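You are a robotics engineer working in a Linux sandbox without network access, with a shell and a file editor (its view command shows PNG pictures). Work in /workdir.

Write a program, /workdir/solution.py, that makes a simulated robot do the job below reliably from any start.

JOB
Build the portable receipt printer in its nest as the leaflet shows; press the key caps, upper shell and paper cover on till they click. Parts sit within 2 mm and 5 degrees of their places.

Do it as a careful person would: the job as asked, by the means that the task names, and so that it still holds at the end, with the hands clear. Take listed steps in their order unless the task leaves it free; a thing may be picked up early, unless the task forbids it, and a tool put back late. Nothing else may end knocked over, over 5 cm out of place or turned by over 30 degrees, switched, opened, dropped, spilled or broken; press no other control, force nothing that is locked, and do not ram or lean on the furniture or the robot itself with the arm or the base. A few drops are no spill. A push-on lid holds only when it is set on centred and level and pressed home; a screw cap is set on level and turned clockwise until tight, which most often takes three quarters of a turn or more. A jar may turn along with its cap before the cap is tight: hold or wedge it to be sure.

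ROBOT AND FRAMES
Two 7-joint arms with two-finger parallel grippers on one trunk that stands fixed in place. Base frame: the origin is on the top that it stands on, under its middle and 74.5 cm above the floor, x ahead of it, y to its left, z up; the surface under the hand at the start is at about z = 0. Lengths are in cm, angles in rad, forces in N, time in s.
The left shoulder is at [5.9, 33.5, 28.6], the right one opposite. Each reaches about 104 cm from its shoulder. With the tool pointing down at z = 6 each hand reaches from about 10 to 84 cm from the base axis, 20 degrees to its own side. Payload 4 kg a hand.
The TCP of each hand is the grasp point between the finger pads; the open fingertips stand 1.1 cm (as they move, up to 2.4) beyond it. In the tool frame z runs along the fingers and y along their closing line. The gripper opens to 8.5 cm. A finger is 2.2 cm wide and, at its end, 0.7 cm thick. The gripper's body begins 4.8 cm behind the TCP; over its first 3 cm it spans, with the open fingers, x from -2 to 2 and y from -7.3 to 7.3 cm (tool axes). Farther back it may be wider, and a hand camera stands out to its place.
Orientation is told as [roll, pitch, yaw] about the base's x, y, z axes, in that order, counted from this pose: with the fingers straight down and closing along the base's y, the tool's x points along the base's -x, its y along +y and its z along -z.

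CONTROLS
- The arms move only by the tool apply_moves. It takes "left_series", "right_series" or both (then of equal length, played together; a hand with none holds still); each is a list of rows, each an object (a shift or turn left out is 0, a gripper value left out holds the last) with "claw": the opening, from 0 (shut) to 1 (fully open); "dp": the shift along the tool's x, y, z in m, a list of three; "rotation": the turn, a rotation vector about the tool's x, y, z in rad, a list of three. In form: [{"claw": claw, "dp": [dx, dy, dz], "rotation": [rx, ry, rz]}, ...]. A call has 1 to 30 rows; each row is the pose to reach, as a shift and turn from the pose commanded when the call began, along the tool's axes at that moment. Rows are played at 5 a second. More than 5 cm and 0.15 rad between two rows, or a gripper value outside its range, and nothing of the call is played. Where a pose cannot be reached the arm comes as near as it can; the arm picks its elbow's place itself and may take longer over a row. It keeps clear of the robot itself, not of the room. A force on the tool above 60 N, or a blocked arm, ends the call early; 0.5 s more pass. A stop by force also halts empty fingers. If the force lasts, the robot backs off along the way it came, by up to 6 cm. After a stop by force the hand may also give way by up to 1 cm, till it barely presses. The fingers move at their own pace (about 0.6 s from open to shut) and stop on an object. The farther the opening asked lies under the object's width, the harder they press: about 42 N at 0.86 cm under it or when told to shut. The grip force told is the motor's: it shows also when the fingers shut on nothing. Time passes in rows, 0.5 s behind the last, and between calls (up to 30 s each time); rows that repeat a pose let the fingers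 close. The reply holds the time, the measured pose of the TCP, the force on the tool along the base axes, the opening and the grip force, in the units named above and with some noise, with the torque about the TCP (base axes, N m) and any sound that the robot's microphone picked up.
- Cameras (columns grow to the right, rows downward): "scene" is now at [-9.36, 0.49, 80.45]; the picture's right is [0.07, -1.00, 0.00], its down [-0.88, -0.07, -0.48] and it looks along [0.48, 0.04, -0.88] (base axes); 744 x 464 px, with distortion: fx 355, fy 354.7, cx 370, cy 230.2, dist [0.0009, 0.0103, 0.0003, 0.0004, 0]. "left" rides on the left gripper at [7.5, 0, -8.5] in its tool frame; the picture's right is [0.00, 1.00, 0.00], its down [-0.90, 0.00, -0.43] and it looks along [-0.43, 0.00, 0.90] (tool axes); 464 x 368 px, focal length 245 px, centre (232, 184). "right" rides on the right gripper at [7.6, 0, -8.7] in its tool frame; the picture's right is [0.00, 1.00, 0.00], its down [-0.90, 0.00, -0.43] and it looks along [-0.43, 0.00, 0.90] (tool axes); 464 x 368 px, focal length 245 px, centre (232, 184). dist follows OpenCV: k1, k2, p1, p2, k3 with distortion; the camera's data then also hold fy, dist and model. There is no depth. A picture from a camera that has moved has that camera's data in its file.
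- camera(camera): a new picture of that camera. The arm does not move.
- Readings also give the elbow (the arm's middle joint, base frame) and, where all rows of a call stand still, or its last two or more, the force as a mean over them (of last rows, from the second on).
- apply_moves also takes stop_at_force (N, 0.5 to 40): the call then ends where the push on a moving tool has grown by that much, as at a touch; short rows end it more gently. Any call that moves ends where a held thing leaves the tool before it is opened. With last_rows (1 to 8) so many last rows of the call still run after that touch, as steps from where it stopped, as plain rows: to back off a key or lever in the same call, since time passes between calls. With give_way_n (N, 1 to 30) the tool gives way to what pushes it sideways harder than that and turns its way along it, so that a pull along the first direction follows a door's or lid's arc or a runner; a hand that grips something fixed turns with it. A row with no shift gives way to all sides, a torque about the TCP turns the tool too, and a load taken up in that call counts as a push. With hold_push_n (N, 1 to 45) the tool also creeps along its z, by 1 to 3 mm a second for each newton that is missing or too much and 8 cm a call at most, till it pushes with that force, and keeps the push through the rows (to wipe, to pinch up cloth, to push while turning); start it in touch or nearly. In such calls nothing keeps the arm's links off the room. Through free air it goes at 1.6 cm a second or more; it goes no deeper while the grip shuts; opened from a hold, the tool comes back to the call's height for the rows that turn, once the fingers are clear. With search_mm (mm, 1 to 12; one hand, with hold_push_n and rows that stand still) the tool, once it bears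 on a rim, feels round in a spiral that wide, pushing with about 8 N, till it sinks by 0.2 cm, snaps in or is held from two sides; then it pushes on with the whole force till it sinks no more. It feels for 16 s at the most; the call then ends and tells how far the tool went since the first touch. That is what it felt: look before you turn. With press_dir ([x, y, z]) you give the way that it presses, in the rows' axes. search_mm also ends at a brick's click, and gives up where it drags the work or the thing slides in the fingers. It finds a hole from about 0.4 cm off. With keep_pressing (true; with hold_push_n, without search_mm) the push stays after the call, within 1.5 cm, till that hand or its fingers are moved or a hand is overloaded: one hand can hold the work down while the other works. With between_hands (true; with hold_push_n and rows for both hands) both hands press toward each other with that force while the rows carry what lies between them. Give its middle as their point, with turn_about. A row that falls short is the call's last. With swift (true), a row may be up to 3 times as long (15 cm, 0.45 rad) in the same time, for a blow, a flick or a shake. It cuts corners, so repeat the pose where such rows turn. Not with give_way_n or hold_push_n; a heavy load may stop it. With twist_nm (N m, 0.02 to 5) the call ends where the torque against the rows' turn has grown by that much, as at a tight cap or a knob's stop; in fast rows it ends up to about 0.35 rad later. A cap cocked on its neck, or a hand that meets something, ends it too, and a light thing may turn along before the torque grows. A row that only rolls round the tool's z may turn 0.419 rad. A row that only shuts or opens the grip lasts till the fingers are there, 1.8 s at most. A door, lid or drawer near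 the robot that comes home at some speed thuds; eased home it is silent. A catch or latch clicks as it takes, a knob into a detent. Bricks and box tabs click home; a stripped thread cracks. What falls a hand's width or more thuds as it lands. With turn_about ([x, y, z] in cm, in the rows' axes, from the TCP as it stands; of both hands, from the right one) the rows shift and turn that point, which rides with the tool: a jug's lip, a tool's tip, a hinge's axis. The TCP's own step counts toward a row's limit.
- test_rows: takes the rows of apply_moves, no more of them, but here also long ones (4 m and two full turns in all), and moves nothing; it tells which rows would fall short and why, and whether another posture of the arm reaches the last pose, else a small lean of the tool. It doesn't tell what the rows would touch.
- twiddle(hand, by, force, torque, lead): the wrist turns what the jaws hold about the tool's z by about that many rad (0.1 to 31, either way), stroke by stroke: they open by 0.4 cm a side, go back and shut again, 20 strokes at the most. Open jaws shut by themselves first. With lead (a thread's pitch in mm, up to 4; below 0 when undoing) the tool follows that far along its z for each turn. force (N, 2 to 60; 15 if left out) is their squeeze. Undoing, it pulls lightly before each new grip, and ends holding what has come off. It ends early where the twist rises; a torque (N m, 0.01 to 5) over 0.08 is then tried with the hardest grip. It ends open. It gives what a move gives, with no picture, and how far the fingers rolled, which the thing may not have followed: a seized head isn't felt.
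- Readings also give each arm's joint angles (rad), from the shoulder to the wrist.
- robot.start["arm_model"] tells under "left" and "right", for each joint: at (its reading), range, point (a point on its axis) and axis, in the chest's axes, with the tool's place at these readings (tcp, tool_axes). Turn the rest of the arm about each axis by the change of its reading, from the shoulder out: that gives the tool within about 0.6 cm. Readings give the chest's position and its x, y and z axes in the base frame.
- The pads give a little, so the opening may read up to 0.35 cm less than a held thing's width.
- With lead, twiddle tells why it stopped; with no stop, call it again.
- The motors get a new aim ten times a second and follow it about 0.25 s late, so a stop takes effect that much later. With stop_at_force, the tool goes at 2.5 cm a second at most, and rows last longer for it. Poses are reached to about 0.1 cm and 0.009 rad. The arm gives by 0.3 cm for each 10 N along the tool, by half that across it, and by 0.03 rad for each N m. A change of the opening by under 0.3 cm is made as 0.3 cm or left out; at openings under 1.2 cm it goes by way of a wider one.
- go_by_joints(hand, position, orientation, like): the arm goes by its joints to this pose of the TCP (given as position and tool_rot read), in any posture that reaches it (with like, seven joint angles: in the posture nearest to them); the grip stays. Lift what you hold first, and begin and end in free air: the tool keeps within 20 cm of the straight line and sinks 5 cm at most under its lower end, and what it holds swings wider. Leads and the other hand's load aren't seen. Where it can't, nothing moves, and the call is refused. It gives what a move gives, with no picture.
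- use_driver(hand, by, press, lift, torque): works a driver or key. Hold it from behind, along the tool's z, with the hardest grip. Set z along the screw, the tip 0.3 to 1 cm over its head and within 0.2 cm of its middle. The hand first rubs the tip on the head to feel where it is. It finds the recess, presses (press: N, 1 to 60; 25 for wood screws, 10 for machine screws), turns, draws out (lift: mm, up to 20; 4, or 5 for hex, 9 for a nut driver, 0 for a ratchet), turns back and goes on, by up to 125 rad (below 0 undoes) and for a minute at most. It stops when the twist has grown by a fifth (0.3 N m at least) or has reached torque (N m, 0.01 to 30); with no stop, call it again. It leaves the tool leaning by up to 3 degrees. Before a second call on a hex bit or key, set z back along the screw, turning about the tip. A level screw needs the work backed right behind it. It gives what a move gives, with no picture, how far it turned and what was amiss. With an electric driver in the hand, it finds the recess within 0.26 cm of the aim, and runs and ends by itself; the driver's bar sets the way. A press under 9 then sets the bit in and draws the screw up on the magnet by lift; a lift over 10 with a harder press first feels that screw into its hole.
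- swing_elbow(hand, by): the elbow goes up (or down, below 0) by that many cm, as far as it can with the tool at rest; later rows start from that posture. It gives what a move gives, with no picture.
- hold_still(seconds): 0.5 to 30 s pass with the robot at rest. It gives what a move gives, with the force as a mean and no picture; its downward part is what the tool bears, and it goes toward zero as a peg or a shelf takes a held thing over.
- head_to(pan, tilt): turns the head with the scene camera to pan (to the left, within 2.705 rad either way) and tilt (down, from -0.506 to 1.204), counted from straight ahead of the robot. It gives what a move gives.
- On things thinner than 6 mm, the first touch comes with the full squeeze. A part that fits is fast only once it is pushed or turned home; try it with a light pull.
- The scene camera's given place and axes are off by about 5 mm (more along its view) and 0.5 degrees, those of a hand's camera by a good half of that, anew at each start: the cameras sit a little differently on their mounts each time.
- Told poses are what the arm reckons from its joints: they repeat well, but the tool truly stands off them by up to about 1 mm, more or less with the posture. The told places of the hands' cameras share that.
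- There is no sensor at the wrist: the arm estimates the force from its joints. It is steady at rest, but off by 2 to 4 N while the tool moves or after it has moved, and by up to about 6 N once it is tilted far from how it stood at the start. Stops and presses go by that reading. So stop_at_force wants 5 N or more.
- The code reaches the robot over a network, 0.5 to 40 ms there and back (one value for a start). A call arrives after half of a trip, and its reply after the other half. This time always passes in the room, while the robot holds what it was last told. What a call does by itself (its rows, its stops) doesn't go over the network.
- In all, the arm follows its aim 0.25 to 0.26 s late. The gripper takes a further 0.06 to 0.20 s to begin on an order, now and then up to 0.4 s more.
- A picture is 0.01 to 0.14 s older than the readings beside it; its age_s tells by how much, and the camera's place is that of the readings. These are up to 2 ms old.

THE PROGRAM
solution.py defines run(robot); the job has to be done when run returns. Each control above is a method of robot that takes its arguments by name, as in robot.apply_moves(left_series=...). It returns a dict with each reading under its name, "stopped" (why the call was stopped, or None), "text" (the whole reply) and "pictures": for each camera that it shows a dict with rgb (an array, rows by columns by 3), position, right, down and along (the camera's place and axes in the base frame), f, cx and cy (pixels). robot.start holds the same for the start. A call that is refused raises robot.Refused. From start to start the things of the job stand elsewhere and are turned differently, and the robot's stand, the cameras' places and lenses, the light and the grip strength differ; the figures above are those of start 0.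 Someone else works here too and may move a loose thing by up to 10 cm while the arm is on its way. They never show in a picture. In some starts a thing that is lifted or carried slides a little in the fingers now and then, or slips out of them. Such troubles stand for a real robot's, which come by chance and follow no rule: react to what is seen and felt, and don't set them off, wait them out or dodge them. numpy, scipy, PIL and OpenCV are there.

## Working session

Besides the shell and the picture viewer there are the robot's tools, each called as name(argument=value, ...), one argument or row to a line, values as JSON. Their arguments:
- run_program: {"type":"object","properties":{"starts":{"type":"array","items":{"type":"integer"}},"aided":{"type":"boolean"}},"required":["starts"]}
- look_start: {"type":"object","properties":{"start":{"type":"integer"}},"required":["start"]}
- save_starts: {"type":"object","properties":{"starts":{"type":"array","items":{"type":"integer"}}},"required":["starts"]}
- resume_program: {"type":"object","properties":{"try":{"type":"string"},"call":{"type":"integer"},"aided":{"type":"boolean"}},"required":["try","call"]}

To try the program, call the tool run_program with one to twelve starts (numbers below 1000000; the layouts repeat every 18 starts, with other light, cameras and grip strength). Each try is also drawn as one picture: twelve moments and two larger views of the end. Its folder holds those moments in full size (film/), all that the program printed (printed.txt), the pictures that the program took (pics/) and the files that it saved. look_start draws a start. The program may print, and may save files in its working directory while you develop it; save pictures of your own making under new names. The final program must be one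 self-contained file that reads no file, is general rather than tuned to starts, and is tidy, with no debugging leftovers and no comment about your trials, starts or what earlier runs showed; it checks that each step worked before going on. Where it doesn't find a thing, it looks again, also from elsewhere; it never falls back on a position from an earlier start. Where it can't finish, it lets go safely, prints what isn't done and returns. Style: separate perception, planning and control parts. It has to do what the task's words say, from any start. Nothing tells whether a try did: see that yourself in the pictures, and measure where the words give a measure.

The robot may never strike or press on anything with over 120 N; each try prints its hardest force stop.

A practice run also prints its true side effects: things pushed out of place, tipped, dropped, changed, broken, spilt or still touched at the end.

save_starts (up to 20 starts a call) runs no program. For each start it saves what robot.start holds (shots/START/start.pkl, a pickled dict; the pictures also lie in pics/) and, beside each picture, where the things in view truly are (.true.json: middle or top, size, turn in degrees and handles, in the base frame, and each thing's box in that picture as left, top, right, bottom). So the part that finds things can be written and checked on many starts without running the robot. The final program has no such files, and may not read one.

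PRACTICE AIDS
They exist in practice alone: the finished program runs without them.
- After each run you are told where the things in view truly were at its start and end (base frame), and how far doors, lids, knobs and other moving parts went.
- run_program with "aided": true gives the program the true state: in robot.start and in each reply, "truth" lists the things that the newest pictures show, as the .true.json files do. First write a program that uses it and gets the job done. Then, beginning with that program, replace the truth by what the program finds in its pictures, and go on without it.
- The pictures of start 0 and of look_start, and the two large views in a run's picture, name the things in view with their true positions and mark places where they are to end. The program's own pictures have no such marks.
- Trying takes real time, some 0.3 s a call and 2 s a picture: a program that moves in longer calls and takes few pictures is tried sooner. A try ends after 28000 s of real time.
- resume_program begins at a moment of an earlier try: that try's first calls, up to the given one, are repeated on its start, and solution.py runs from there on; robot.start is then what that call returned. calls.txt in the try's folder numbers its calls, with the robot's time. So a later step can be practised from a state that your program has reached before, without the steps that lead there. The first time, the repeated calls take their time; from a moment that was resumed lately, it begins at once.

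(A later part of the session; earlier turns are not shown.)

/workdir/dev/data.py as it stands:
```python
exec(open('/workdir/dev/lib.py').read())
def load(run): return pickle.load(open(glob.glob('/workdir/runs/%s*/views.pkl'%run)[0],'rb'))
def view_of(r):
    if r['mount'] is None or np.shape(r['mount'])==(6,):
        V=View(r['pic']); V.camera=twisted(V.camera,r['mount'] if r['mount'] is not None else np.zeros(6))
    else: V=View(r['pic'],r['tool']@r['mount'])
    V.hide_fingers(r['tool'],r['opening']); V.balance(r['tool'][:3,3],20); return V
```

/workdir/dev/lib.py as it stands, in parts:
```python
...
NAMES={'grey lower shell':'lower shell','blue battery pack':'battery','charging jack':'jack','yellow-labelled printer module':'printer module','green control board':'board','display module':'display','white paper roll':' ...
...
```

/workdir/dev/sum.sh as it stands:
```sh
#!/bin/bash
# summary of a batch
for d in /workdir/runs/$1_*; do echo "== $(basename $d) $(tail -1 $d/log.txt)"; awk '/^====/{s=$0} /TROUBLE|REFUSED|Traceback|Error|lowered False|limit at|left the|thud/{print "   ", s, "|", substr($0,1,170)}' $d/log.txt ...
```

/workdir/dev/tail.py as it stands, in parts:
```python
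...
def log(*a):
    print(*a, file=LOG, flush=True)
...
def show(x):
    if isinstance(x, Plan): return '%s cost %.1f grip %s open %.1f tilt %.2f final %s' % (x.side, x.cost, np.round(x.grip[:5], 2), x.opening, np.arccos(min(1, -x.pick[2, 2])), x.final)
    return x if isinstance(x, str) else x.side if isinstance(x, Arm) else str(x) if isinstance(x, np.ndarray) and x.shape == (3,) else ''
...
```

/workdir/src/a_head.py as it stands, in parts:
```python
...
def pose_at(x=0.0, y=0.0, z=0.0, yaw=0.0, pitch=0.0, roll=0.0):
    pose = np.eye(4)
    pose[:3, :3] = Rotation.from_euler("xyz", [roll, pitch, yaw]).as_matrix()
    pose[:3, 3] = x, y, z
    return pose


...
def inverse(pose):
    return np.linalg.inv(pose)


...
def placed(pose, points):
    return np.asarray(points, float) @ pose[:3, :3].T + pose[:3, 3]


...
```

```bash
cd /workdir; dev/sum.sh 016 8; grep -n "==== lower" -A32 runs/016_start129/log.txt | cut -c1-330 | grep -v "best \(red\|green\|batt\|board\|disp\)"
```

```text
== 016_start126 END seated 11 clock 424.6 pics 59 cpu 101
    ==== cover at call 233 |       lowered False [-0.02 -0.02 -0.55] [-0.2 -0.1  0.1]
    ==== cover at call 233 |       lowered False [-0.06 -0.08 -0.55] [-0.3 -0.1  0.1]
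== 016_start127 END seated 11 clock 523.3 pics 75 cpu 100
    ==== printer module at call 98 |       lowered False [-0.05 -0.07 -0.37] [-0.1  0.2 -0.1]
    ==== printer module at call 98 |       lowered False [ 0.03 -0.05 -0.4 ] [-0.1  0.1  0.1]
    ==== printer module at call 98 |       lowered False [-0.02  0.   -0.39] [-0.1 -0.2 -0.1]
    ==== printer module at call 98 |    TROUBLE in insert the printer module does not go into its place
    ==== cover at call 250 |       lowered False [ 0.1  -0.01 -0.53] [ 0.2 -0.  -0. ]
    ==== cover at call 250 |       lowered False [-0.01 -0.04 -0.5 ] [0.1 0.  0.2]
    ==== cover at call 250 |       lowered False [ 0.   -0.   -0.51] [ 0.2 -0.1  0.1]
    ==== cover at call 250 |    TROUBLE in insert the cover does not go into its place
== 016_start128 END seated 11 clock 446.9 pics 63 cpu 96
    ==== battery at call 86 |   [98] 183.9 r n14  [19.94, 13.97, 10.02] yaw 2.62 F [0.5, 1.6, -0.2] o 2.81 j 1.4 0.7 0.2 -1.7 stopped in row 5 (right hand): the held thing left the tool 
    ==== battery at call 86 |    TROUBLE in insert there is no way to bring the battery to its place
    ==== cover at call 244 |   [258] 421.0 l n10  [27.83, -10.63, 9.34] yaw -0.38 F [-0.3, 0.1, -0.5] o 6.08 j 0.8 0.7 -0.6 2.0 stopped in row 6 (left hand): the held thing left the tool 
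    ==== cover at call 244 |    TROUBLE in insert there is no way to bring the cover to its place
== 016_start129 END seated 0 clock 4127.6 pics 273 cpu 2868
    ==== lower shell at call 68 |    TROUBLE in insert there is no way to bring the lower shell to its place
    ==== lower shell at call 68 |   [83] 212.3 r n6  [-19.69, -44.49, 8.91] yaw 2.36 F [2.7, -1.2, -0.8] o 8.48 j -2.5 0.3 0.2 2.1  heard: thud
    ==== lower shell at call 68 |    TROUBLE in approach the lower shell is not where it was seen
    ==== lower shell at call 68 |    TROUBLE in next_part the lower shell is nowhere to be seen
    ==== lower shell at call 68 |    TROUBLE in next_part the lower shell is nowhere to be seen
    ==== lower shell at call 68 |    TROUBLE in next_part the lower shell is nowhere to be seen
    ==== lower shell at call 68 |    TROUBLE in next_part the lower shell is nowhere to be seen
    ==== lower shell at call 68 |    TROUBLE in next_part the lower shell is nowhere to be seen
== 016_start130 END seated 1 clock 261.6 pics 24 cpu 150
    ==== lower shell at call 81 |    TROUBLE in insert there is no way to bring the lower shell to its place
    ==== jack at call 111 |    TROUBLE in approach no hand can get at the jack
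    ==== jack at call 111 |    TROUBLE in approach no hand can get at the jack
    ==== jack at call 111 |    TROUBLE in approach no hand can get at the jack
    ==== jack at call 111 |    TROUBLE in approach no hand can get at the jack
    ==== jack at call 111 |    TROUBLE in approach no hand can get at the jack
    ==== jack at call 111 |    TROUBLE in approach no hand can get at the jack
    ==== jack at call 111 |    TROUBLE in approach no hand can get at the jack
== 016_start132 END seated 11 clock 555.7 pics 76 cpu 332
    ==== printer module at call 90 |   [102] 178.7 l n19  [43.82, 22.56, 10.61] yaw -1.46 F [-0.8, -1.1, -1.1] o 6.0 j 0.8 0.6 0.8 -1.4 stopped in row 6 (left hand): the held thing left the tool 
    ==== printer module at call 90 |    TROUBLE in insert there is no way to bring the printer module to its place
    ==== upper shell at call 201 |       lowered False [ 0.03 -0.02 -0.58] [-0.3  0.   0.1]
    ==== roll at call 230 |    TROUBLE in approach no hand can get at the roll
    ==== roll at call 230 |    TROUBLE in approach no hand can get at the roll
    ==== roll at call 230 |    TROUBLE in approach the roll is not where it was seen
    ==== cover at call 292 |    TROUBLE in take the cover has moved
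131:==== lower shell at call 68
132-next_part lower shell
133-approach lower shell 
134-park left 
135-  [70] 156.3 r n15  [24.03, 15.1, 8.73] yaw 0.18 F [0.3, 0.6, 1.3] o 8.52 j 0.7 0.9 -0.9 1.5  
136-  [71] picture right #14
137-      best lower shell q0.74 n142 [22.68 10.47  0.04] vs truth [-0.12 -0.03 -0.22] -0.5
138-      best lower shell q0.74 n142 [22.68 10.48  0.04] vs truth [-0.12 -0.02 -0.22] -0.5
139-take lower shell right cost 1.2 grip [ 4.28 -2.1   1.12  0.    0.24] open 2.0 tilt 0.00 final True
140-  [72] 161.0 r n4  [23.98, 15.1, 6.03] yaw 0.19 F [1.3, 1.4, -0.5] o 2.04 j 0.7 1.0 -0.9 1.5  
141-  [73] picture right #15
142-      best lower shell q0.71 n103 [22.7  10.51  0.05] vs truth [-0.1   0.01 -0.21] -0.4
143-  [74] 162.9 r n5 stop_=8 [23.93, 15.07, 3.58] yaw 0.19 F [0.0, -0.6, -1.0] o 2.04 j 0.7 1.0 -0.8 1.4  
144-  [75] 164.2 r n2  [23.93, 15.07, 3.57] yaw 0.19 F [-0.1, -1.0, -1.0] o 0.24 j 0.7 1.0 -0.8 1.4  
145-  [76] 165.9 r n6  [24.03, 15.01, 10.23] yaw 0.19 F [0.1, 1.8, -1.2] o 0.24 j 0.7 0.9 -0.9 1.5  
146-insert lower shell right cost 1.2 grip [ 4.28 -2.1   1.12  0.    0.24] open 2.0 tilt 0.00 final True
147-  [77] test right hand would fall short: row 3, 4, 5, 6, 7, 8, 9, 10, 11, 12, 13, 14, 15, 16, 17 (row 3: the arm would meet the other arm; short by 5.6 cm and 0.017 rad; another posture of the arm reaches the las
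148-   TROUBLE in insert there is no way to bring the lower shell to its place
149-free_hands 
150-set_down right 
151-park left 
152-park left 
153-park left 
154-park left 
155-park left 
156-  [79] 202.7 r n30  [13.01, -68.23, 15.13] yaw -2.94 F [0.4, -1.3, -0.7] o 0.24 j -1.5 0.3 -0.2 1.4  
157-  [80] 206.3 r n15  [-19.68, -44.69, 10.05] yaw 2.36 F [1.2, -0.8, -0.6] o 0.24 j -2.5 0.3 0.2 2.1  
158-  [81] 207.9 r n5  [-19.68, -44.55, 4.71] yaw 2.36 F [-0.3, -1.0, -0.8] o 0.24 j -2.6 0.5 0.1 2.2  
159-  [82] 209.8 r n7 stop_=6 [-19.8, -44.5, 3.2] yaw 2.35 F [0.2, -1.5, 1.1] o 0.28 j -2.6 0.5 0.1 2.2  
160-let_go right 
161-  [83] 212.3 r n6  [-19.69, -44.49, 8.91] yaw 2.36 F [2.7, -1.2, -0.8] o 8.48 j -2.5 0.3 0.2 2.1  heard: thud
162-next_part lower shell
163-approach lower shell 
```

```bash
cd /workdir; show(){ sed -n "/==== $2/,/==== $3/p" runs/016_start$1/log.txt | grep -v "picture\|best " | cut -c1-190 | sed 's/ j -\?[0-9.]* -\?[0-9.]* -\?[0-9.]* -\?[0-9.]*//; s/stopped in row [0-9]* ([a-z]* hand)://'; }; show 126 upper roll | sed -n '/^insert/,$p'; show 126 cover END | sed -n '/^insert/,$p'; for s in 127 128 132; do echo; show $s upper roll | grep "heard\|lowered\|fit [ul]\|hold\|press"; show $s cover END | grep "heard\|lowered\|fit [cu]\|hold\|press"; done
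```

```text
insert upper shell left cost 1.0 grip [0.   3.5  2.05 0.   6.48] open 8.3 tilt 0.00 final True
  [203] 350.7 l n5  [31.63, 0.96, 10.53] yaw -3.14 F [0.0, 0.1, -0.4] o 6.51  
      fit upper shell q0.69 n98 [ 0.02 -0.02 -0.01] [-0.3 -0.1  0.3] vs truth [0.05 0.05 0.01] -0.7 | guess [0.06 0.06 0.02] -1.0
      fit lower shell q0.60 n26 [ 0.03  0.24 -0.  ] [-0. -0. -0.] vs truth [ 0.3  -0.05 -0.24] -0.0 | guess [ 0.06 -0.02 -0.24] -0.0
  [205] 352.9 l n5  [35.61, 0.9, 8.55] yaw -3.13 F [-0.7, 0.9, 0.1] o 6.51  
  [206] 356.0 l n14 stop_=6 [35.63, 1.0, 6.7] yaw 3.14 F [-0.8, 0.0, 1.5] o 6.51  FORCE 
      lowered True [ 0.07 -0.04 -0.18] [-0.2 -0.3  0.1]
  [207] 357.8 l n6 hold_=12 [35.65, 0.97, 6.68] yaw 3.14 F [-2.5, 1.8, 11.5] o 6.51  
  [208] 359.5 l n6 hold_=22 [35.64, 0.96, 6.6] yaw -3.14 F [-2.6, 3.1, 20.9] o 6.47  
let_go left 
  [209] 361.9 l n5  [35.51, 1.03, 8.6] yaw 3.14 F [-1.0, 0.2, -1.0] o 8.46  
press_home left upper shell
  [210] 363.1 l n3  [32.88, 0.89, 7.94] yaw 3.14 F [-0.4, 0.5, 0.2] o 0.0  
  [211] 364.7 l n6 stop_=6 [32.88, 0.95, 7.24] yaw 3.14 F [0.0, 2.6, 1.3] o 0.0  FORCE 
  [212] 366.4 l n6 hold_=15 [32.91, 0.91, 7.18] yaw 3.14 F [-2.2, 4.3, 13.8] o 0.0  
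  [213] 368.2 l n6 hold_=28 [32.86, 0.93, 7.06] yaw 3.14 F [-5.4, 8.1, 27.6] o 0.0  heard: snap
  [214] 369.3 l n3  [32.9, 0.98, 8.84] yaw 3.14 F [-0.4, 1.4, 0.4] o 0.0  
  [215] 370.9 l n2  [32.89, 0.97, 8.84] yaw 3.14 F [-0.4, 1.5, 0.5] o 8.46  
      fit upper shell q0.79 n130 [-0.   -0.13  0.05] [ 0.  -0.2  0.1] vs truth [ 0.17 -0.04  0.06] 0.0 | guess [ 0.3  -0.04  0.01] -0.0
==== roll at call 216
insert cover left cost 2.4 grip [0.   0.   0.4  1.57 5.2 ] open 7.0 tilt 0.00 final True
  [243] 404.0 l n5  [36.75, 3.78, 9.96] yaw 1.57 F [-0.9, 1.2, -1.3] o 5.19  
      fit cover q0.64 n10 [ 0.19 -0.01 -0.07] [0.  1.3 0.2] vs truth [ 0.06  0.19 -0.04] 0.1 | guess [ 0.04 -0.02  0.03] -0.1
      fit upper shell q0.69 n90 [ 0.09 -0.04  0.03] [-0.   0.   0.1] vs truth [ 0.14 -0.13  0.06] 0.0 | guess [ 0.18 -0.03  0.03] -0.0
  [245] 405.8 l n5  [36.52, 0.86, 8.07] yaw 1.57 F [-0.4, 1.5, 0.4] o 5.19  
  [246] 407.7 l n9 stop_=6 [36.61, 0.89, 7.57] yaw 1.57 F [-0.5, 2.4, 0.4] o 5.19  FORCE 
      lowered False [-0.02 -0.02 -0.55] [-0.2 -0.1  0.1]
  [247] 408.8 l n3  [36.64, 0.89, 10.63] yaw 1.57 F [-0.5, 0.6, 0.9] o 5.19  
  [249] 409.8 l n2  [36.54, 3.72, 9.99] yaw 1.58 F [0.2, 0.5, -0.1] o 5.19  
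      fit cover q0.73 n11 [ 0.2  -0.03 -0.07] [-0.   1.5 -0.2] vs truth [ 0.08  0.15 -0.11] 0.2 | guess [ 0.05 -0.07 -0.04] 0.4
      fit upper shell q0.73 n91 [-0.04 -0.01  0.  ] [-0.   0.  -0.2] vs truth [0.03 0.01 0.06] -0.2 | guess [ 0.04 -0.03  0.06] 0.0
  [251] 411.7 l n5  [36.53, 0.85, 8.14] yaw 1.57 F [0.0, 1.2, -0.5] o 5.19  
  [252] 413.4 l n9 stop_=6 [36.66, 0.95, 7.57] yaw 1.57 F [-0.4, 0.8, 0.3] o 5.19  FORCE 
      lowered False [-0.06 -0.08 -0.55] [-0.3 -0.1  0.1]
  [253] 414.6 l n3  [36.66, 0.95, 10.59] yaw 1.57 F [-0.6, 0.4, -1.3] o 5.19  
  [255] 415.6 l n2  [36.52, 3.74, 10.02] yaw 1.57 F [-0.5, 0.6, -1.2] o 5.19  
      fit cover q0.67 n11 [ 0.2  -0.02 -0.06] [0.  1.4 0.1] vs truth [ 0.03  0.15 -0.08] -0.2 | guess [ 0.01 -0.06 -0.01] -0.3
      fit upper shell q0.74 n90 [-0.    0.   -0.01] [ 0. -0.  0.] vs truth [0.13 0.01 0.05] -0.1 | guess [0.13 0.01 0.06] -0.2
  [257] 417.2 l n4  [36.65, 0.95, 8.1] yaw 1.57 F [-0.2, 0.4, -0.3] o 5.19  
  [258] 419.7 l n9 stop_=6 [36.56, 0.89, 6.99] yaw 1.57 F [-1.2, 1.1, -1.7] o 5.19  FORCE heard: snap
      lowered True [0.01 0.02 0.03] [ 0.1 -0.3 -0. ]
let_go left 
  [259] 421.6 l n5  [36.55, 0.9, 10.08] yaw 1.57 F [0.7, 0.7, -0.1] o 8.5  
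      fit cover q0.70 n23 [-0.   -0.02  0.02] [ 0.1 -0.3  0.1] vs truth [ 0.09 -0.1   0.01] -0.0 | guess [ 0.07 -0.1  -0.02] -0.1
withdraw [31.89  0.99 -0.  ]
park left 
  [262] 424.6 l n11  [45.08, 40.99, 23.88] yaw 2.59 F [1.1, 1.6, 0.4] o 8.5  
END seated 11 clock 424.6 pics 59 cpu 101

      fit upper shell q0.71 n92 [ 0.02 -0.01  0.01] [ 0.   0.1 -0.3] vs truth [ 0.   -0.05  0.05] -0.1 tilt 1 | guess [ 0.01 -0.03  0.04] 0.2 tilt 1
      fit lower shell q0.68 n27 [ 0.09  0.07 -0.  ] [-0.  -0.  -0.6] vs truth [ 0.06 -0.   -0.21] -0.5 | guess [-0.01  0.08 -0.21] 0.2
      lowered True [-0.01 -0.09 -0.12] [-0.2  0.   0. ]
  [226] 378.2 r n6 hold_=12 [35.46, 11.06, 6.49] yaw 3.14 F [-0.9, -3.3, 11.9] o 6.5  
  [227] 379.9 r n6 hold_=22 [35.49, 11.08, 6.43] yaw 3.13 F [-3.0, -4.9, 22.4] o 6.54  
press_home right upper shell
  [231] 387.8 r n6 hold_=15 [32.67, 11.07, 7.1] yaw 3.13 F [-3.6, -2.4, 14.8] o 0.0  
  [232] 389.5 r n6 hold_=28 [32.64, 11.05, 7.01] yaw 3.13 F [-7.0, -8.7, 28.6] o 0.0  heard: snap
      fit upper shell q0.79 n123 [-0.05  0.01  0.  ] [-0.2  0.  -0. ] vs truth [ 0.08 -0.06  0.04] -0.5 | guess [ 0.06 -0.1   0.04] -0.5
      fit cover q0.62 n9 [ 0.   -0.04  0.04] [-0.5 -0.  -0.3] vs truth [-0.06  0.03 -0.01] -0.9 | guess [-0.03  0.03 -0.04] -0.6
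      fit upper shell q0.71 n62 [-0.    0.    0.01] [-0.1  0.  -0.1] vs truth [ 0.08 -0.02  0.07] -0.5 | guess [ 0.07 -0.02  0.06] -0.5
      lowered False [ 0.1  -0.01 -0.53] [ 0.2 -0.  -0. ]
      fit cover q0.62 n9 [ 0.   -0.05  0.03] [-0.4 -0.1 -0.3] vs truth [-0.   -0.01 -0.04] -0.9 | guess [ 0.04 -0.01 -0.07] -0.6
      fit upper shell q0.73 n60 [ 0.02  0.01 -0.01] [ 0.1 -0.   0.1] vs truth [ 0.09 -0.04  0.06] -0.4 | guess [ 0.08 -0.02  0.07] -0.5
      lowered False [-0.01 -0.04 -0.5 ] [0.1 0.  0.2]
      fit cover q0.62 n9 [ 0.   -0.03  0.04] [-0.7 -0.1 -0.3] vs truth [-0.02  0.03 -0.04] -0.5 tilt 1 | guess [ 0.01  0.03 -0.08] -0.2 tilt 1
      fit upper shell q0.78 n61 [-0.01 -0.01  0.  ] [-0.1  0.  -0.1] vs truth [ 0.08 -0.03  0.06] -0.5 | guess [ 0.09 -0.04  0.06] -0.4
      lowered False [ 0.   -0.   -0.51] [ 0.2 -0.1  0.1]
      fit cradle q0.87 n27 [-0.19 -0.02 -0.  ] [-0.   0.  -0.3] vs truth [-0.01  0.12 -0.06] -0.6 | guess [ 0.01 -0.07 -0.06] -0.3
      fit cover q0.62 n9 [ 0.   -0.04  0.01] [-0.1  0.  -0.3] vs truth [-0.1   0.05  0.04] 0.1 tilt 1 | guess [-0.06  0.05  0.03] 0.4 tilt 1
      fit upper shell q0.71 n61 [-0.   -0.02  0.  ] [-0.1  0.   0. ] vs truth [ 0.06 -0.03  0.06] -0.5 | guess [ 0.08 -0.03  0.06] -0.5
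      lowered False [ 0.01  0.04 -0.54] [ 0.2 -0.1  0.1]
      fit cover q0.62 n9 [ 0.   -0.03  0.02] [-0.2  0.  -0.3] vs truth [-0.03  0.04  0.04] 0.2 | guess [-0.    0.04  0.02] 0.5
      fit upper shell q0.69 n60 [0.01 0.01 0.  ] [-0. -0.  0.] vs truth [ 0.07 -0.04  0.06] -0.4 | guess [ 0.06 -0.03  0.06] -0.5
      lowered False [ 0.   -0.03 -0.54] [-0.2  0.1  0. ]
      fit cover q0.54 n9 [ 0.   -0.03  0.02] [-0.2  0.  -0.3] vs truth [-0.02 -0.    0.02] -0.4 tilt 1 | guess [ 0.01 -0.   -0.  ] -0.1 tilt 1
      fit upper shell q0.72 n61 [ 0.01 -0.   -0.  ] [-0. -0. -0.] vs truth [ 0.07 -0.05  0.06] -0.5 | guess [ 0.07 -0.04  0.06] -0.4
      lowered False [-0.04  0.02 -0.56] [-0.3  0.   0.1]
      fit cover q0.69 n9 [-0.   -0.05  0.02] [-0.1  0.   0. ] vs truth [0.05 0.01 0.02] -0.5 | guess [0.01 0.01 0.  ] -0.5
      fit upper shell q0.73 n78 [-0.13 -0.05 -0.01] [ 0. -0. -0.] vs truth [0.02 0.07 0.05] -0.5 | guess [ 0.07 -0.05  0.06] -0.5
      lowered False [ 0.05  0.03 -0.6 ] [-0.1 -0.  -0.4]
      fit cover q0.69 n9 [-0.   -0.05  0.02] [-0.1  0.   0.2] vs truth [ 0.03 -0.01 -0.02] -0.5 | guess [-0.01 -0.01 -0.04] -0.6
      fit upper shell q0.74 n78 [0.02 0.01 0.  ] [ 0.  -0.  -0.1] vs truth [0.03 0.05 0.05] -0.5 | guess [0.02 0.07 0.05] -0.5
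      lowered False [ 0.03 -0.08 -0.56] [ 0.2 -0.4  0.1]
      fit cover q0.69 n9 [ 0.   -0.05  0.02] [-0.1  0.   0.2] vs truth [ 0.08 -0.04  0.  ] -0.6 | guess [ 0.03 -0.04 -0.02] -0.8
      fit upper shell q0.72 n76 [-0.   -0.02 -0.  ] [ 0.   0.  -0.1] vs truth [0.02 0.06 0.05] -0.6 | guess [0.03 0.05 0.05] -0.5
      lowered True [-0.03 -0.01 -0.13] [-0.2  0.2  0.2]
  [340] 517.9 r n6 hold_=12 [36.47, 11.09, 6.62] yaw -0.01 F [-0.7, -3.2, 12.1] o 7.03  heard: snap
      fit cover q0.89 n31 [ 0.02 -0.04  0.01] [-0.3  0.1 -0.1] vs truth [-0.    0.02 -0.01] -0.7 | guess [-0.04  0.01 -0.01] -0.6

      fit upper shell q0.70 n103 [ 0.03 -0.04 -0.03] [-0.4 -0.2  0.3] vs truth [-0.02  0.04  0.05] 0.0 | guess [0.01 0.07 0.08] -0.3
      fit lower shell q0.77 n27 [ 0.06 -0.08  0.  ] [0.  0.  0.4] vs truth [-0.07 -0.04 -0.25] 0.1 | guess [ 0.01  0.02 -0.25] -0.4
      lowered True [ 0.13 -0.01 -0.16] [ 0.1 -0.1  0.3]
  [219] 355.4 r n6 hold_=12 [35.34, 1.0, 6.55] yaw 3.14 F [-0.7, 0.4, 11.5] o 6.51  
  [220] 357.1 r n6 hold_=22 [35.4, 1.04, 6.44] yaw 3.14 F [-2.2, -1.5, 21.2] o 6.51  
press_home right upper shell
  [224] 365.0 r n6 hold_=15 [32.6, 1.08, 7.14] yaw 3.14 F [-2.1, -1.3, 14.3] o 0.0  
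  [225] 366.7 r n6 hold_=28 [32.62, 1.1, 7.1] yaw 3.14 F [-4.4, -4.6, 27.1] o 0.0  
  [226] 368.4 r n6 hold_=40 [32.64, 1.11, 7.07] yaw 3.14 F [-6.7, -7.8, 39.7] o 0.0  
      fit upper shell q0.72 n130 [-0.05  0.12  0.22] [-0.8  0.8 -0.2] vs truth [ 0.08 -0.01  0.12] -0.1 tilt 1 | guess [-0.07 -0.04 -0.1 ] 0.1 tilt 1
      fit cover q0.53 n11 [ 0.03 -0.17 -0.01] [ 2.4 -0.   0. ] vs truth [-0.07 -0.09  0.03] -1.0 | guess [ 0.12 -0.06  0.05] -1.0
      fit upper shell q0.59 n62 [-0.08  0.08  0.03] [-0.1  0.  -0.3] vs truth [ 0.1   0.06 -0.02] -0.3 tilt 1 | guess [ 0.02 -0.02 -0.04] 0.0 tilt 1
  [274] 442.2 l n9 stop_=6 [36.6, 1.01, 6.75] yaw 3.13 F [1.0, -0.6, 1.5] o 7.06  FORCE heard: snap
      lowered True [ 0.01  0.02 -0.07] [-0.3 -0.1  0.2]
      fit cover q0.80 n31 [-0.03 -0.04  0.11] [-0.1 -0.2  0.3] vs truth [0.01 0.06 0.01] -0.0 tilt 1 | guess [ 0.04  0.03 -0.09] -0.3 tilt 1

      fit upper shell q0.67 n88 [ 0.04 -0.05  0.01] [-0.1  0.1  0.2] vs truth [-0.05 -0.03  0.1 ] -0.3 | guess [0.01 0.01 0.1 ] -0.5
      fit lower shell q0.68 n27 [ 0.  -0.2 -0. ] [-0.  0.  0.] vs truth [-0.18  0.   -0.22] -0.5 | guess [ 0.02  0.   -0.22] -0.5
      lowered False [ 0.03 -0.02 -0.58] [-0.3  0.   0.1]
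      fit upper shell q0.70 n88 [ 0.05 -0.05  0.  ] [-0.1  0.   0.2] vs truth [-0.02 -0.07  0.02] 0.1 tilt 1 | guess [ 0.04 -0.02  0.02] -0.1 tilt 1
      fit lower shell q0.68 n27 [-0.02 -0.   -0.  ] [-0.   0.   0.1] vs truth [-0.18  0.03 -0.22] -0.3 | guess [-0.18  0.   -0.22] -0.5
      lowered True [ 0.16  0.01 -0.12] [-0.1 -0.1 -0.3]
  [221] 347.0 r n6 hold_=12 [35.32, 1.01, 6.5] yaw 3.14 F [0.4, 0.6, 11.3] o 6.48  
  [222] 348.7 r n6 hold_=22 [35.32, 1.07, 6.4] yaw 3.14 F [-1.7, -1.5, 21.4] o 6.48  
press_home right upper shell
  [226] 356.6 r n6 hold_=15 [32.47, 1.14, 7.14] yaw 3.14 F [-1.5, -2.1, 15.4] o 0.0  
  [227] 358.3 r n6 hold_=28 [32.44, 1.07, 7.02] yaw 3.14 F [-3.9, -4.8, 28.4] o 0.0  heard: snap
      fit upper shell q0.82 n123 [-0.02  0.18 -0.02] [-0.1  0.2  0.3] vs truth [ 0.   -0.07  0.01] -0.0 | guess [-0.18 -0.08  0.03] -0.3
      fit cradle q0.85 n23 [-0.05 -0.07 -0.  ] [-0.  -0.  -0.1] vs truth [-0.04  0.03 -0.05] -0.2 | guess [ 0.03 -0.02 -0.05] -0.1
      fit cover q0.62 n9 [0.   0.04 0.06] [-1.3 -0.   0. ] vs truth [0.04 0.01 0.1 ] -0.4 | guess [-0.01  0.01  0.04] -0.4
      fit upper shell q0.73 n60 [ 0.1  -0.02 -0.01] [0.  0.  0.1] vs truth [ 0.02 -0.07  0.03] -0.0 | guess [0.04 0.03 0.04] -0.1
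      lowered True [ 0.02 -0.03 -0.13] [-0.2  0.  -0.1]
  [317] 550.5 r n6 hold_=12 [36.48, 1.06, 6.63] yaw -3.14 F [-3.0, -3.0, 12.7] o 7.0  heard: snap
      fit cover q0.83 n31 [0.02 0.01 0.04] [ 0.9 -0.2 -0. ] vs truth [-0.04 -0.09  0.01] -0.1 | guess [-0.04 -0.07 -0.03] -0.0
```

```bash
cd /workdir; cat > dev/track.py <<'F'
exec(open('/workdir/dev/data.py').read())
run=sys.argv[1]; names=sys.argv[2:]; R=load(run); last={}
for i,r in enumerate(R):
    T={NAMES[t['name']]:t for t in r['truth'] or []}
    if 'lower shell' not in T or 'lower shell' not in r['seated']: continue
    L=pose_at(*T['lower shell']['centre'][:2],0.8,np.radians(T['lower shell']['yaw']))
    for n in names:
        if n in T and (n in r['seated'] or n==r['step'] and not r['load']):
            p=placed(inverse(L),T[n]['centre']).round(1)+0; k=(tuple(p.tolist()),T[n].get('tilt'))
            if last.get(n)!=k and np.abs(p).max()<8: print(' ',i,r['step'],'|',n,*k)
            last[n]=k
F
for s in 126 127 128 132; do echo $s; python3 dev/track.py 016_start$s "printer module" roll; done; python3 dev/track.py 016_start128 "green cap" "red cap" board display "upper shell"; sed -n "/==== printer/,/==== board/p" runs/016_start127/log.txt | grep "fit [pl]\|lowered\|hold\|^take" | cut -c1-250
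```

```text
126
  26 printer module | printer module (0.0, 4.2, 1.9) 0
  30 board | printer module (0.0, 4.1, 1.9) 0
  34 red cap | printer module (0.1, 4.2, 1.9) 0
  40 green cap | printer module (0.1, 4.1, 1.9) 0
  48 upper shell | printer module (0.1, 4.5, 1.9) 0
  52 roll | roll (0.1, 5.2, 2.1) 125
  56 cover | printer module (0.0, 4.5, 1.9) 0
  56 cover | roll (0.0, 5.2, 2.1) 125
  58 cover | printer module (0.1, 4.5, 1.9) 0
  58 cover | roll (0.1, 5.1, 2.1) 125
127
  33 printer module | printer module (0.1, 4.1, 1.9) 0
  37 board | printer module (0.0, 4.1, 1.9) 0
  45 green cap | printer module (0.0, 4.2, 1.9) 0
  53 upper shell | printer module (0.1, 4.2, 1.9) 0
  57 roll | printer module (0.1, 4.3, 1.9) 0
  57 roll | roll (0.0, 5.0, 2.1) 9
128
  31 printer module | printer module (-0.1, 4.2, 1.9) 0
  43 green cap | printer module (0.0, 4.2, 1.9) 0
  47 display | printer module (0.0, 4.1, 1.9) 0
  51 upper shell | printer module (0.0, 4.2, 1.9) 0
  55 roll | printer module (0.0, 4.4, 1.9) 0
  55 roll | roll (0.1, 5.0, 2.1) 15
132
  29 printer module | printer module (0.1, 4.3, 1.9) 0
  51 upper shell | printer module (0.1, 4.2, 1.9) 0
  52 upper shell | printer module (0.1, 4.1, 1.9) 0
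  68 roll | printer module (0.1, 4.4, 1.9) 0
  68 roll | roll (0.1, 5.1, 2.1) 5
  35 board | board (0.0, -2.0, 2.8) 0
  39 red cap | red cap (2.2, -3.5, 3.4) 0
  43 green cap | green cap (-3.4, -3.0, 3.1) 90
  43 green cap | red cap (2.3, -3.5, 3.4) 0
  43 green cap | board (0.1, -2.0, 2.8) 0
  47 display | green cap (-3.4, -3.1, 3.1) 92
  47 display | red cap (2.3, -3.6, 3.4) 0
  47 display | board (0.1, -2.1, 2.8) 0
  47 display | display (0.0, -1.0, 3.1) 0
  51 upper shell | green cap (-3.3, -3.0, 3.1) 90
  51 upper shell | red cap (2.3, -3.5, 3.4) 0
  51 upper shell | board (0.1, -2.0, 2.8) 0
  51 upper shell | display (0.0, -0.9, 3.1) 0
  51 upper shell | upper shell (0.1, 0.0, 3.2) 1
  62 cover | green cap (-3.3, -3.1, 3.1) 90
  62 cover | upper shell (0.0, 0.0, 3.2) 1
take printer module left cost 0.7 grip [0.   0.6  2.35 0.   7.1 ] open 8.5 tilt 0.00 final True
      fit printer module q0.66 n58 [ 0.02 -0.15 -0.27] [-1.4 -0.1  0.2] vs truth [0.06 0.04 0.1 ] 0.4 | guess [-0.05  0.02  0.37] 0.1
      fit lower shell q0.72 n25 [0.03 0.01 0.01] [0.  0.  0.2] vs truth [ 0.01 -0.01 -0.23] 0.2 | guess [-0.01  0.02 -0.23] 0.0
      lowered False [-0.05 -0.07 -0.37] [-0.1  0.2 -0.1]
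      fit printer module q0.66 n58 [ 0.02 -0.15 -0.27] [-1.4 -0.   0.2] vs truth [0.05 0.06 0.08] -0.3 | guess [-0.06  0.04  0.35] -0.5
      fit lower shell q0.62 n25 [-0.03  0.    0.01] [0.  0.  0.3] vs truth [ 0.01  0.02 -0.22] 0.5 | guess [ 0.01 -0.01 -0.23] 0.2
      lowered False [ 0.03 -0.05 -0.4 ] [-0.1  0.1  0.1]
  [118] 216.7 l n2 hold_=8 searc=3 [35.3, 11.13, 5.56] yaw 3.14 F [1.1, -2.5, 9.5] o 7.07 j 1.0 0.6 0.5 -0.1  the left tool went since the first touch: [-0.15, 0.08, 0.0]
      fit printer module q0.66 n57 [ 0.02 -0.16 -0.26] [-1.5 -0.1  0.2] vs truth [ 0.1  -0.03  0.05] 0.7 | guess [-0.01 -0.05  0.32] 0.4
      fit lower shell q0.61 n27 [-0.06 -0.06  0.  ] [-0.  -0.  -0.4] vs truth [ 0.05 -0.02 -0.22] 0.1 | guess [ 0.11 -0.08 -0.22] 0.5
      lowered False [-0.02  0.   -0.39] [-0.1 -0.2 -0.1]
  [125] 241.3 l n2 hold_=8 searc=3 [35.64, 11.08, 5.59] yaw -3.12 F [-1.7, -1.4, 9.7] o 7.07 j 1.0 0.6 0.5 -0.2  the left tool went since the first touch: [0.31, 0.03, 0.0]
take printer module left cost 0.6 grip [0.   0.6  2.35 0.   7.1 ] open 8.5 tilt 0.00 final True
      fit printer module q0.62 n60 [ 0.04 -0.    0.04] [-0.1  0.1  0.2] vs truth [ 0.02  0.01 -0.04] 0.3 | guess [ 0.02 -0.03 -0.07] 0.1
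      fit lower shell q0.65 n27 [ 0.03  0.02 -0.  ] [-0.   0.   0.2] vs truth [-0.03 -0.05 -0.22] 0.3 | guess [-0.05 -0.02 -0.22] 0.1
      lowered True [0.01 0.04 0.03] [-0.3  0.1  0.2]
      fit printer module q0.82 n52 [-0.04 -0.05  0.06] [-0.   0.1 -0.3] vs truth [0.03 0.03 0.01] -0.0 | guess [-0.01  0.07 -0.05] 0.3
```

View /workdir/runs/016_start128/film.png

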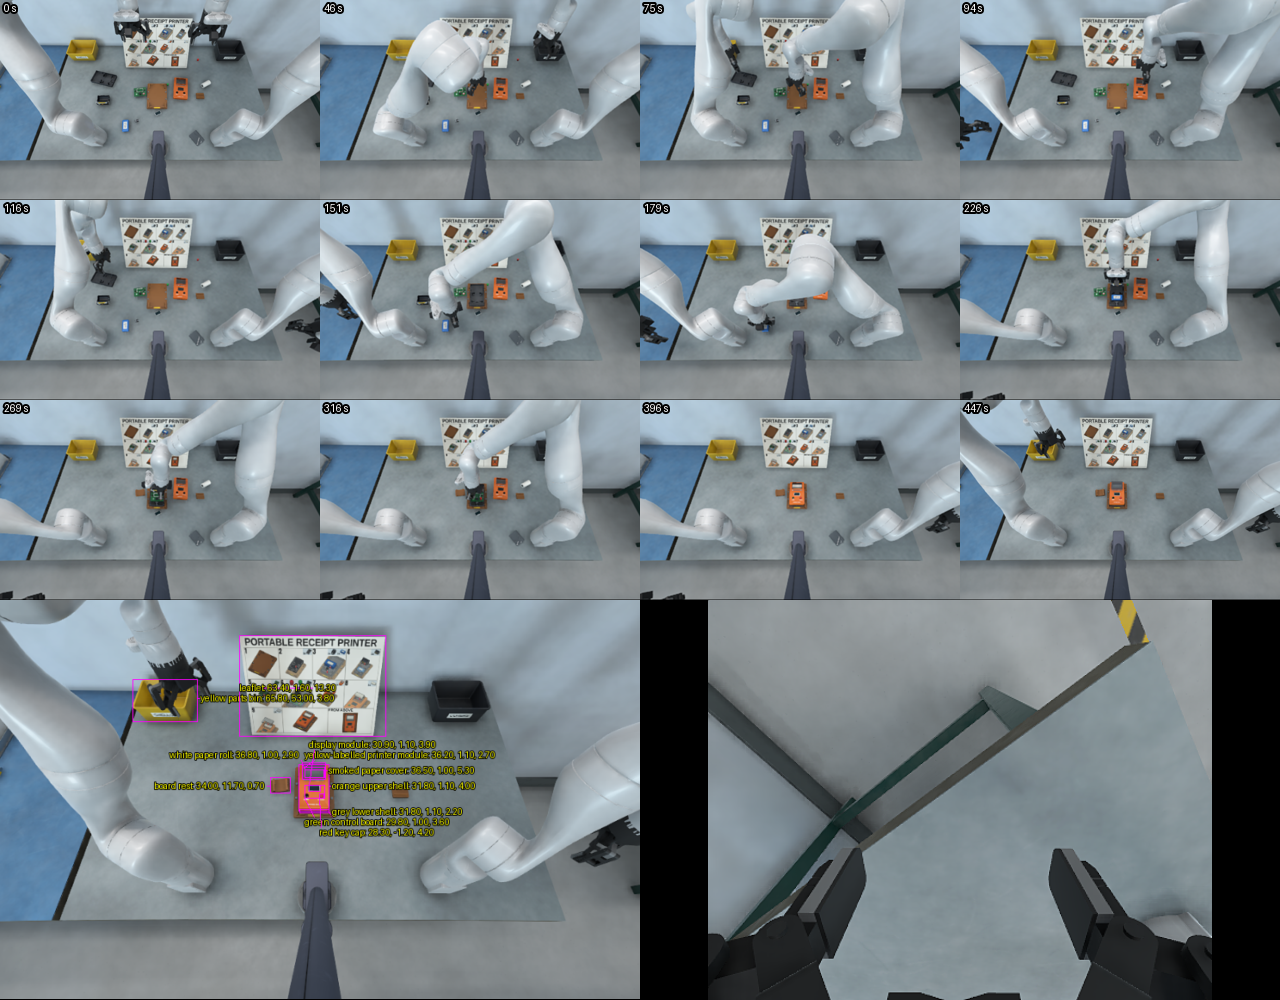

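```bash
cd /workdir; cat > dev/show.sh <<'F'
#!/bin/bash
# show.sh RUN from to
sed -n "/==== $2/,/==== $3/p" /workdir/runs/$1*/log.txt | grep -v "picture" | cut -c1-${W:-190} | sed 's/ j -\?[0-9.]* -\?[0-9.]* -\?[0-9.]* -\?[0-9.]*//; s/stopped in row [0-9]* ([a-z]* hand)://; s/  */ /g'
F
chmod +x dev/show.sh; dev/show.sh 016_start128 green display | sed -n '/^take/,$p'; python3 - <<'F'
exec(open('/workdir/dev/data.py').read())
for run in ('016_start126','016_start128','016_start132','016_start127'):
    R=load(run); print(run)
    for i,r in enumerate(R):
        T={NAMES[t['name']]:t for t in r['truth'] or []}
        if r['step'] in ('upper shell','roll') and 'printer module' in T: print('  ',i,r['step'],'load' if r['load'] else '',r['tool'][:3,3].round(1),T['printer module']['centre'],T['lower shell']['centre'])
F
```

```text
take green cap right cost 2.3 grip [0. 0.5 0.55 0. 1.3 ] open 3.1 tilt 0.00 final True
 [170] 286.4 r n4 [40.17, -6.32, 5.51] yaw 1.97 F [0.1, -0.2, -0.8] o 3.08 
 best green cap q0.66 n18 [40.04 -5.89 -0. ] vs truth [-0.06 0.01 -0.01] 0.0
 [172] 288.2 r n6 stop_=8 [40.28, -6.38, 2.97] yaw 1.96 F [-0.3, 1.4, -0.6] o 3.08 
 [173] 289.6 r n2 [40.45, -6.33, 2.91] yaw 1.96 F [4.1, 1.8, -0.2] o 1.33 
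 [174] 291.3 r n6 [40.28, -6.27, 9.58] yaw 1.96 F [-0.1, 1.4, -1.6] o 1.33 
insert green cap right cost 2.3 grip [0. 0.5 0.55 0. 1.3 ] open 3.1 tilt 0.00 final True
 [176] 295.8 r n19 [28.54, 3.74, 9.51] yaw -1.97 F [1.4, 1.1, -1.1] o 1.33 
 fit green cap q0.27 n7 [ 0.01 0.23 -0.05] [ 0.1 -0. -0. ] vs truth [-0.08 -0.07 -0.26] 0.0 tilt 4 | guess [-0.17 -0.28 -0.21] 0.0 tilt 4
 fit board q0.79 n49 [0.03 0.03 0.02] [ 0. -0. 0.2] vs truth [0.01 0. 0.03] -0.2 | guess [-0.02 0.04 0.02] -0.3
 [178] 297.6 r n5 [28.56, 3.66, 7.52] yaw -1.97 F [0.9, 1.4, 0.7] o 1.33 
 [179] 299.8 r n8 stop_=6 [28.51, 3.82, 6.68] yaw -1.97 F [-0.5, 0.0, 2.0] o 1.33 FORCE 
 lowered True [ 0.08 -0.05 -0.1 ] [-0.1 0.1 0.2]
 [180] 301.6 r n6 hold_=12 [28.53, 3.88, 6.61] yaw -1.97 F [-0.4, -0.4, 10.8] o 1.29 
 [181] 303.3 r n6 hold_=22 [28.74, 4.18, 6.06] yaw -1.97 F [0.7, 3.6, 20.9] o 1.29 
let_go right 
 [182] 306.5 r n5 [28.54, 3.75, 7.99] yaw -1.97 F [0.1, 1.2, -1.1] o 8.5 
press_home right green cap
 [183] 307.7 r n3 [28.28, 3.3, 8.16] yaw -1.97 F [0.6, -0.5, -1.4] o 0.0 
 [184] 309.5 r n6 stop_=6 [28.34, 3.19, 7.28] yaw -1.97 F [-2.2, 2.1, 0.9] o 0.0 FORCE 
 [185] 311.3 r n6 hold_=15 [28.42, 3.39, 7.17] yaw -1.97 F [-2.2, 1.7, 15.5] o 0.0 
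 [186] 313.0 r n6 hold_=28 [28.75, 3.76, 6.74] yaw -1.97 F [1.7, 2.1, 27.3] o 0.0 
 [187] 314.8 r n6 hold_=40 [28.87, 3.76, 6.69] yaw -1.97 F [1.6, -0.9, 39.5] o 0.0 
 [188] 316.1 r n4 [28.41, 3.25, 7.54] yaw -1.97 F [-0.2, -0.2, -0.3] o 0.0 
 [189] 317.7 r n2 [28.41, 3.25, 7.53] yaw -1.97 F [-0.3, 0.0, -0.3] o 8.5 
 fit green cap q0.14 n18 [-0.06 0.14 -0.02] [-0. -0. 0.] vs truth [-0.39 -1.04 0.34] 0.0 tilt 90 | guess [-0.39 -1.19 0.36] 0.0 tilt 90
==== display at call 190
016_start126
   45 upper shell  [ 41.6 -13.4   9.1] [35.9, 0.9, 2.7] [31.8, 1.0, 2.2]
   46 upper shell  [ 41.7 -13.3   6.3] [35.9, 0.9, 2.7] [31.8, 1.0, 2.2]
   47 upper shell load [31.6  1.  10.5] [35.9, 0.9, 2.7] [31.8, 1.0, 2.2]
   48 upper shell  [32.9  1.   8.8] [36.3, 0.9, 2.7] [31.8, 1.0, 2.2]
   49 roll  [ 18.1 -21.1   8.9] [36.3, 0.9, 2.7] [31.8, 1.0, 2.2]
   50 roll  [ 18.2 -21.1   6.8] [36.3, 0.9, 2.7] [31.8, 1.0, 2.2]
   51 roll load [36.5  1.  10.9] [36.3, 0.9, 2.7] [31.8, 1.0, 2.2]
   52 roll  [36.7  0.9 10.3] [36.3, 0.9, 2.7] [31.8, 1.0, 2.2]
016_start128
   48 upper shell  [ 40.4 -14.3   8.8] [35.9, 1.0, 2.7] [31.8, 1.0, 2.2]
   49 upper shell  [ 40.4 -14.3   6.4] [35.9, 1.0, 2.7] [31.8, 1.0, 2.2]
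   50 upper shell load [31.7  1.  10.4] [35.9, 1.0, 2.7] [31.8, 1.0, 2.2]
   51 upper shell  [32.5  1.   8.1] [36.0, 1.1, 2.7] [31.8, 1.1, 2.2]
   52 roll  [ 39.9 -30.3   9.1] [36.0, 1.1, 2.7] [31.8, 1.1, 2.2]
   53 roll  [ 40.  -30.3   6.8] [36.0, 1.1, 2.7] [31.8, 1.1, 2.2]
   54 roll load [35.8  1.  10.7] [36.0, 1.1, 2.7] [31.8, 1.1, 2.2]
   55 roll  [36.4  1.  10.3] [36.2, 1.1, 2.7] [31.8, 1.1, 2.2]
016_start132
   48 upper shell  [ 43.4 -13.2   9. ] [36.1, 0.9, 2.7] [31.8, 1.0, 2.2]
   49 upper shell  [ 43.4 -13.2   6.4] [36.1, 0.9, 2.7] [31.8, 1.0, 2.2]
   50 upper shell load [31.7  1.  10.4] [36.1, 0.9, 2.7] [31.8, 1.0, 2.2]
   51 upper shell load [31.5  1.  10.4] [36.0, 0.9, 2.7] [31.8, 1.0, 2.2]
   52 upper shell  [32.4  1.   8.8] [35.9, 1.0, 2.7] [31.8, 1.1, 2.2]
   53 roll  [ 25.3 -20.9   9. ] [35.9, 1.0, 2.7] [31.8, 1.1, 2.2]
   54 roll  [ 23.4 -22.1   9. ] [35.9, 1.0, 2.7] [31.8, 1.1, 2.2]
   55 roll  [ 24.3 -21.5   9. ] [35.9, 1.0, 2.7] [31.8, 1.1, 2.2]
   56 roll  [ 23.3 -22.1   9. ] [35.9, 1.0, 2.7] [31.8, 1.1, 2.2]
   57 roll  [ 24.3 -21.5   8.9] [35.9, 1.0, 2.7] [31.8, 1.1, 2.2]
   58 roll  [ 23.3 -22.1   9.1] [35.9, 1.0, 2.7] [31.8, 1.1, 2.2]
   59 roll  [ 24.2 -21.5   8.9] [35.9, 1.0, 2.7] [31.8, 1.1, 2.2]
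   60 roll  [ 23.4 -22.    9. ] [35.9, 1.0, 2.7] [31.8, 1.1, 2.2]
   61 roll  [ 24.3 -21.6   9. ] [35.9, 1.0, 2.7] [31.8, 1.1, 2.2]
   62 roll  [ 23.4 -22.1   9. ] [35.9, 1.0, 2.7] [31.8, 1.1, 2.2]
   63 roll  [ 24.3 -21.5   9. ] [35.9, 1.0, 2.7] [31.8, 1.1, 2.2]
   64 roll  [ 24.4 -21.4   6. ] [35.9, 1.0, 2.7] [31.8, 1.1, 2.2]
   65 roll  [16.9 -8.   9. ] [35.9, 1.0, 2.7] [31.8, 1.1, 2.2]
   66 roll  [16.9 -7.8  6.8] [35.9, 1.0, 2.7] [31.8, 1.1, 2.2]
   67 roll load [36.1  1.  10.9] [35.9, 1.0, 2.7] [31.8, 1.1, 2.2]
   68 roll  [36.4  1.1 10.3] [36.2, 1.0, 2.7] [31.8, 1.1, 2.2]
016_start127
   50 upper shell  [43.5 -2.4  9. ] [36.0, 11.0, 2.7] [31.8, 11.0, 2.2]
   51 upper shell  [43.3 -2.4  6.4] [36.0, 11.0, 2.7] [31.8, 11.0, 2.2]
   52 upper shell load [31.9 11.1 10.4] [36.0, 11.0, 2.7] [31.8, 11.0, 2.2]
   53 upper shell  [32.6 11.   8.6] [36.0, 11.0, 2.7] [31.8, 11.1, 2.2]
   54 roll  [ 29.5 -24.7   9.1] [36.0, 11.0, 2.7] [31.8, 11.1, 2.2]
   55 roll  [ 29.6 -24.7   6.8] [36.0, 11.0, 2.7] [31.8, 11.1, 2.2]
   56 roll load [36.3 11.  10.9] [36.0, 11.0, 2.7] [31.8, 11.1, 2.2]
   57 roll  [36.6 11.  10.3] [36.1, 11.0, 2.7] [31.8, 11.1, 2.2]
```

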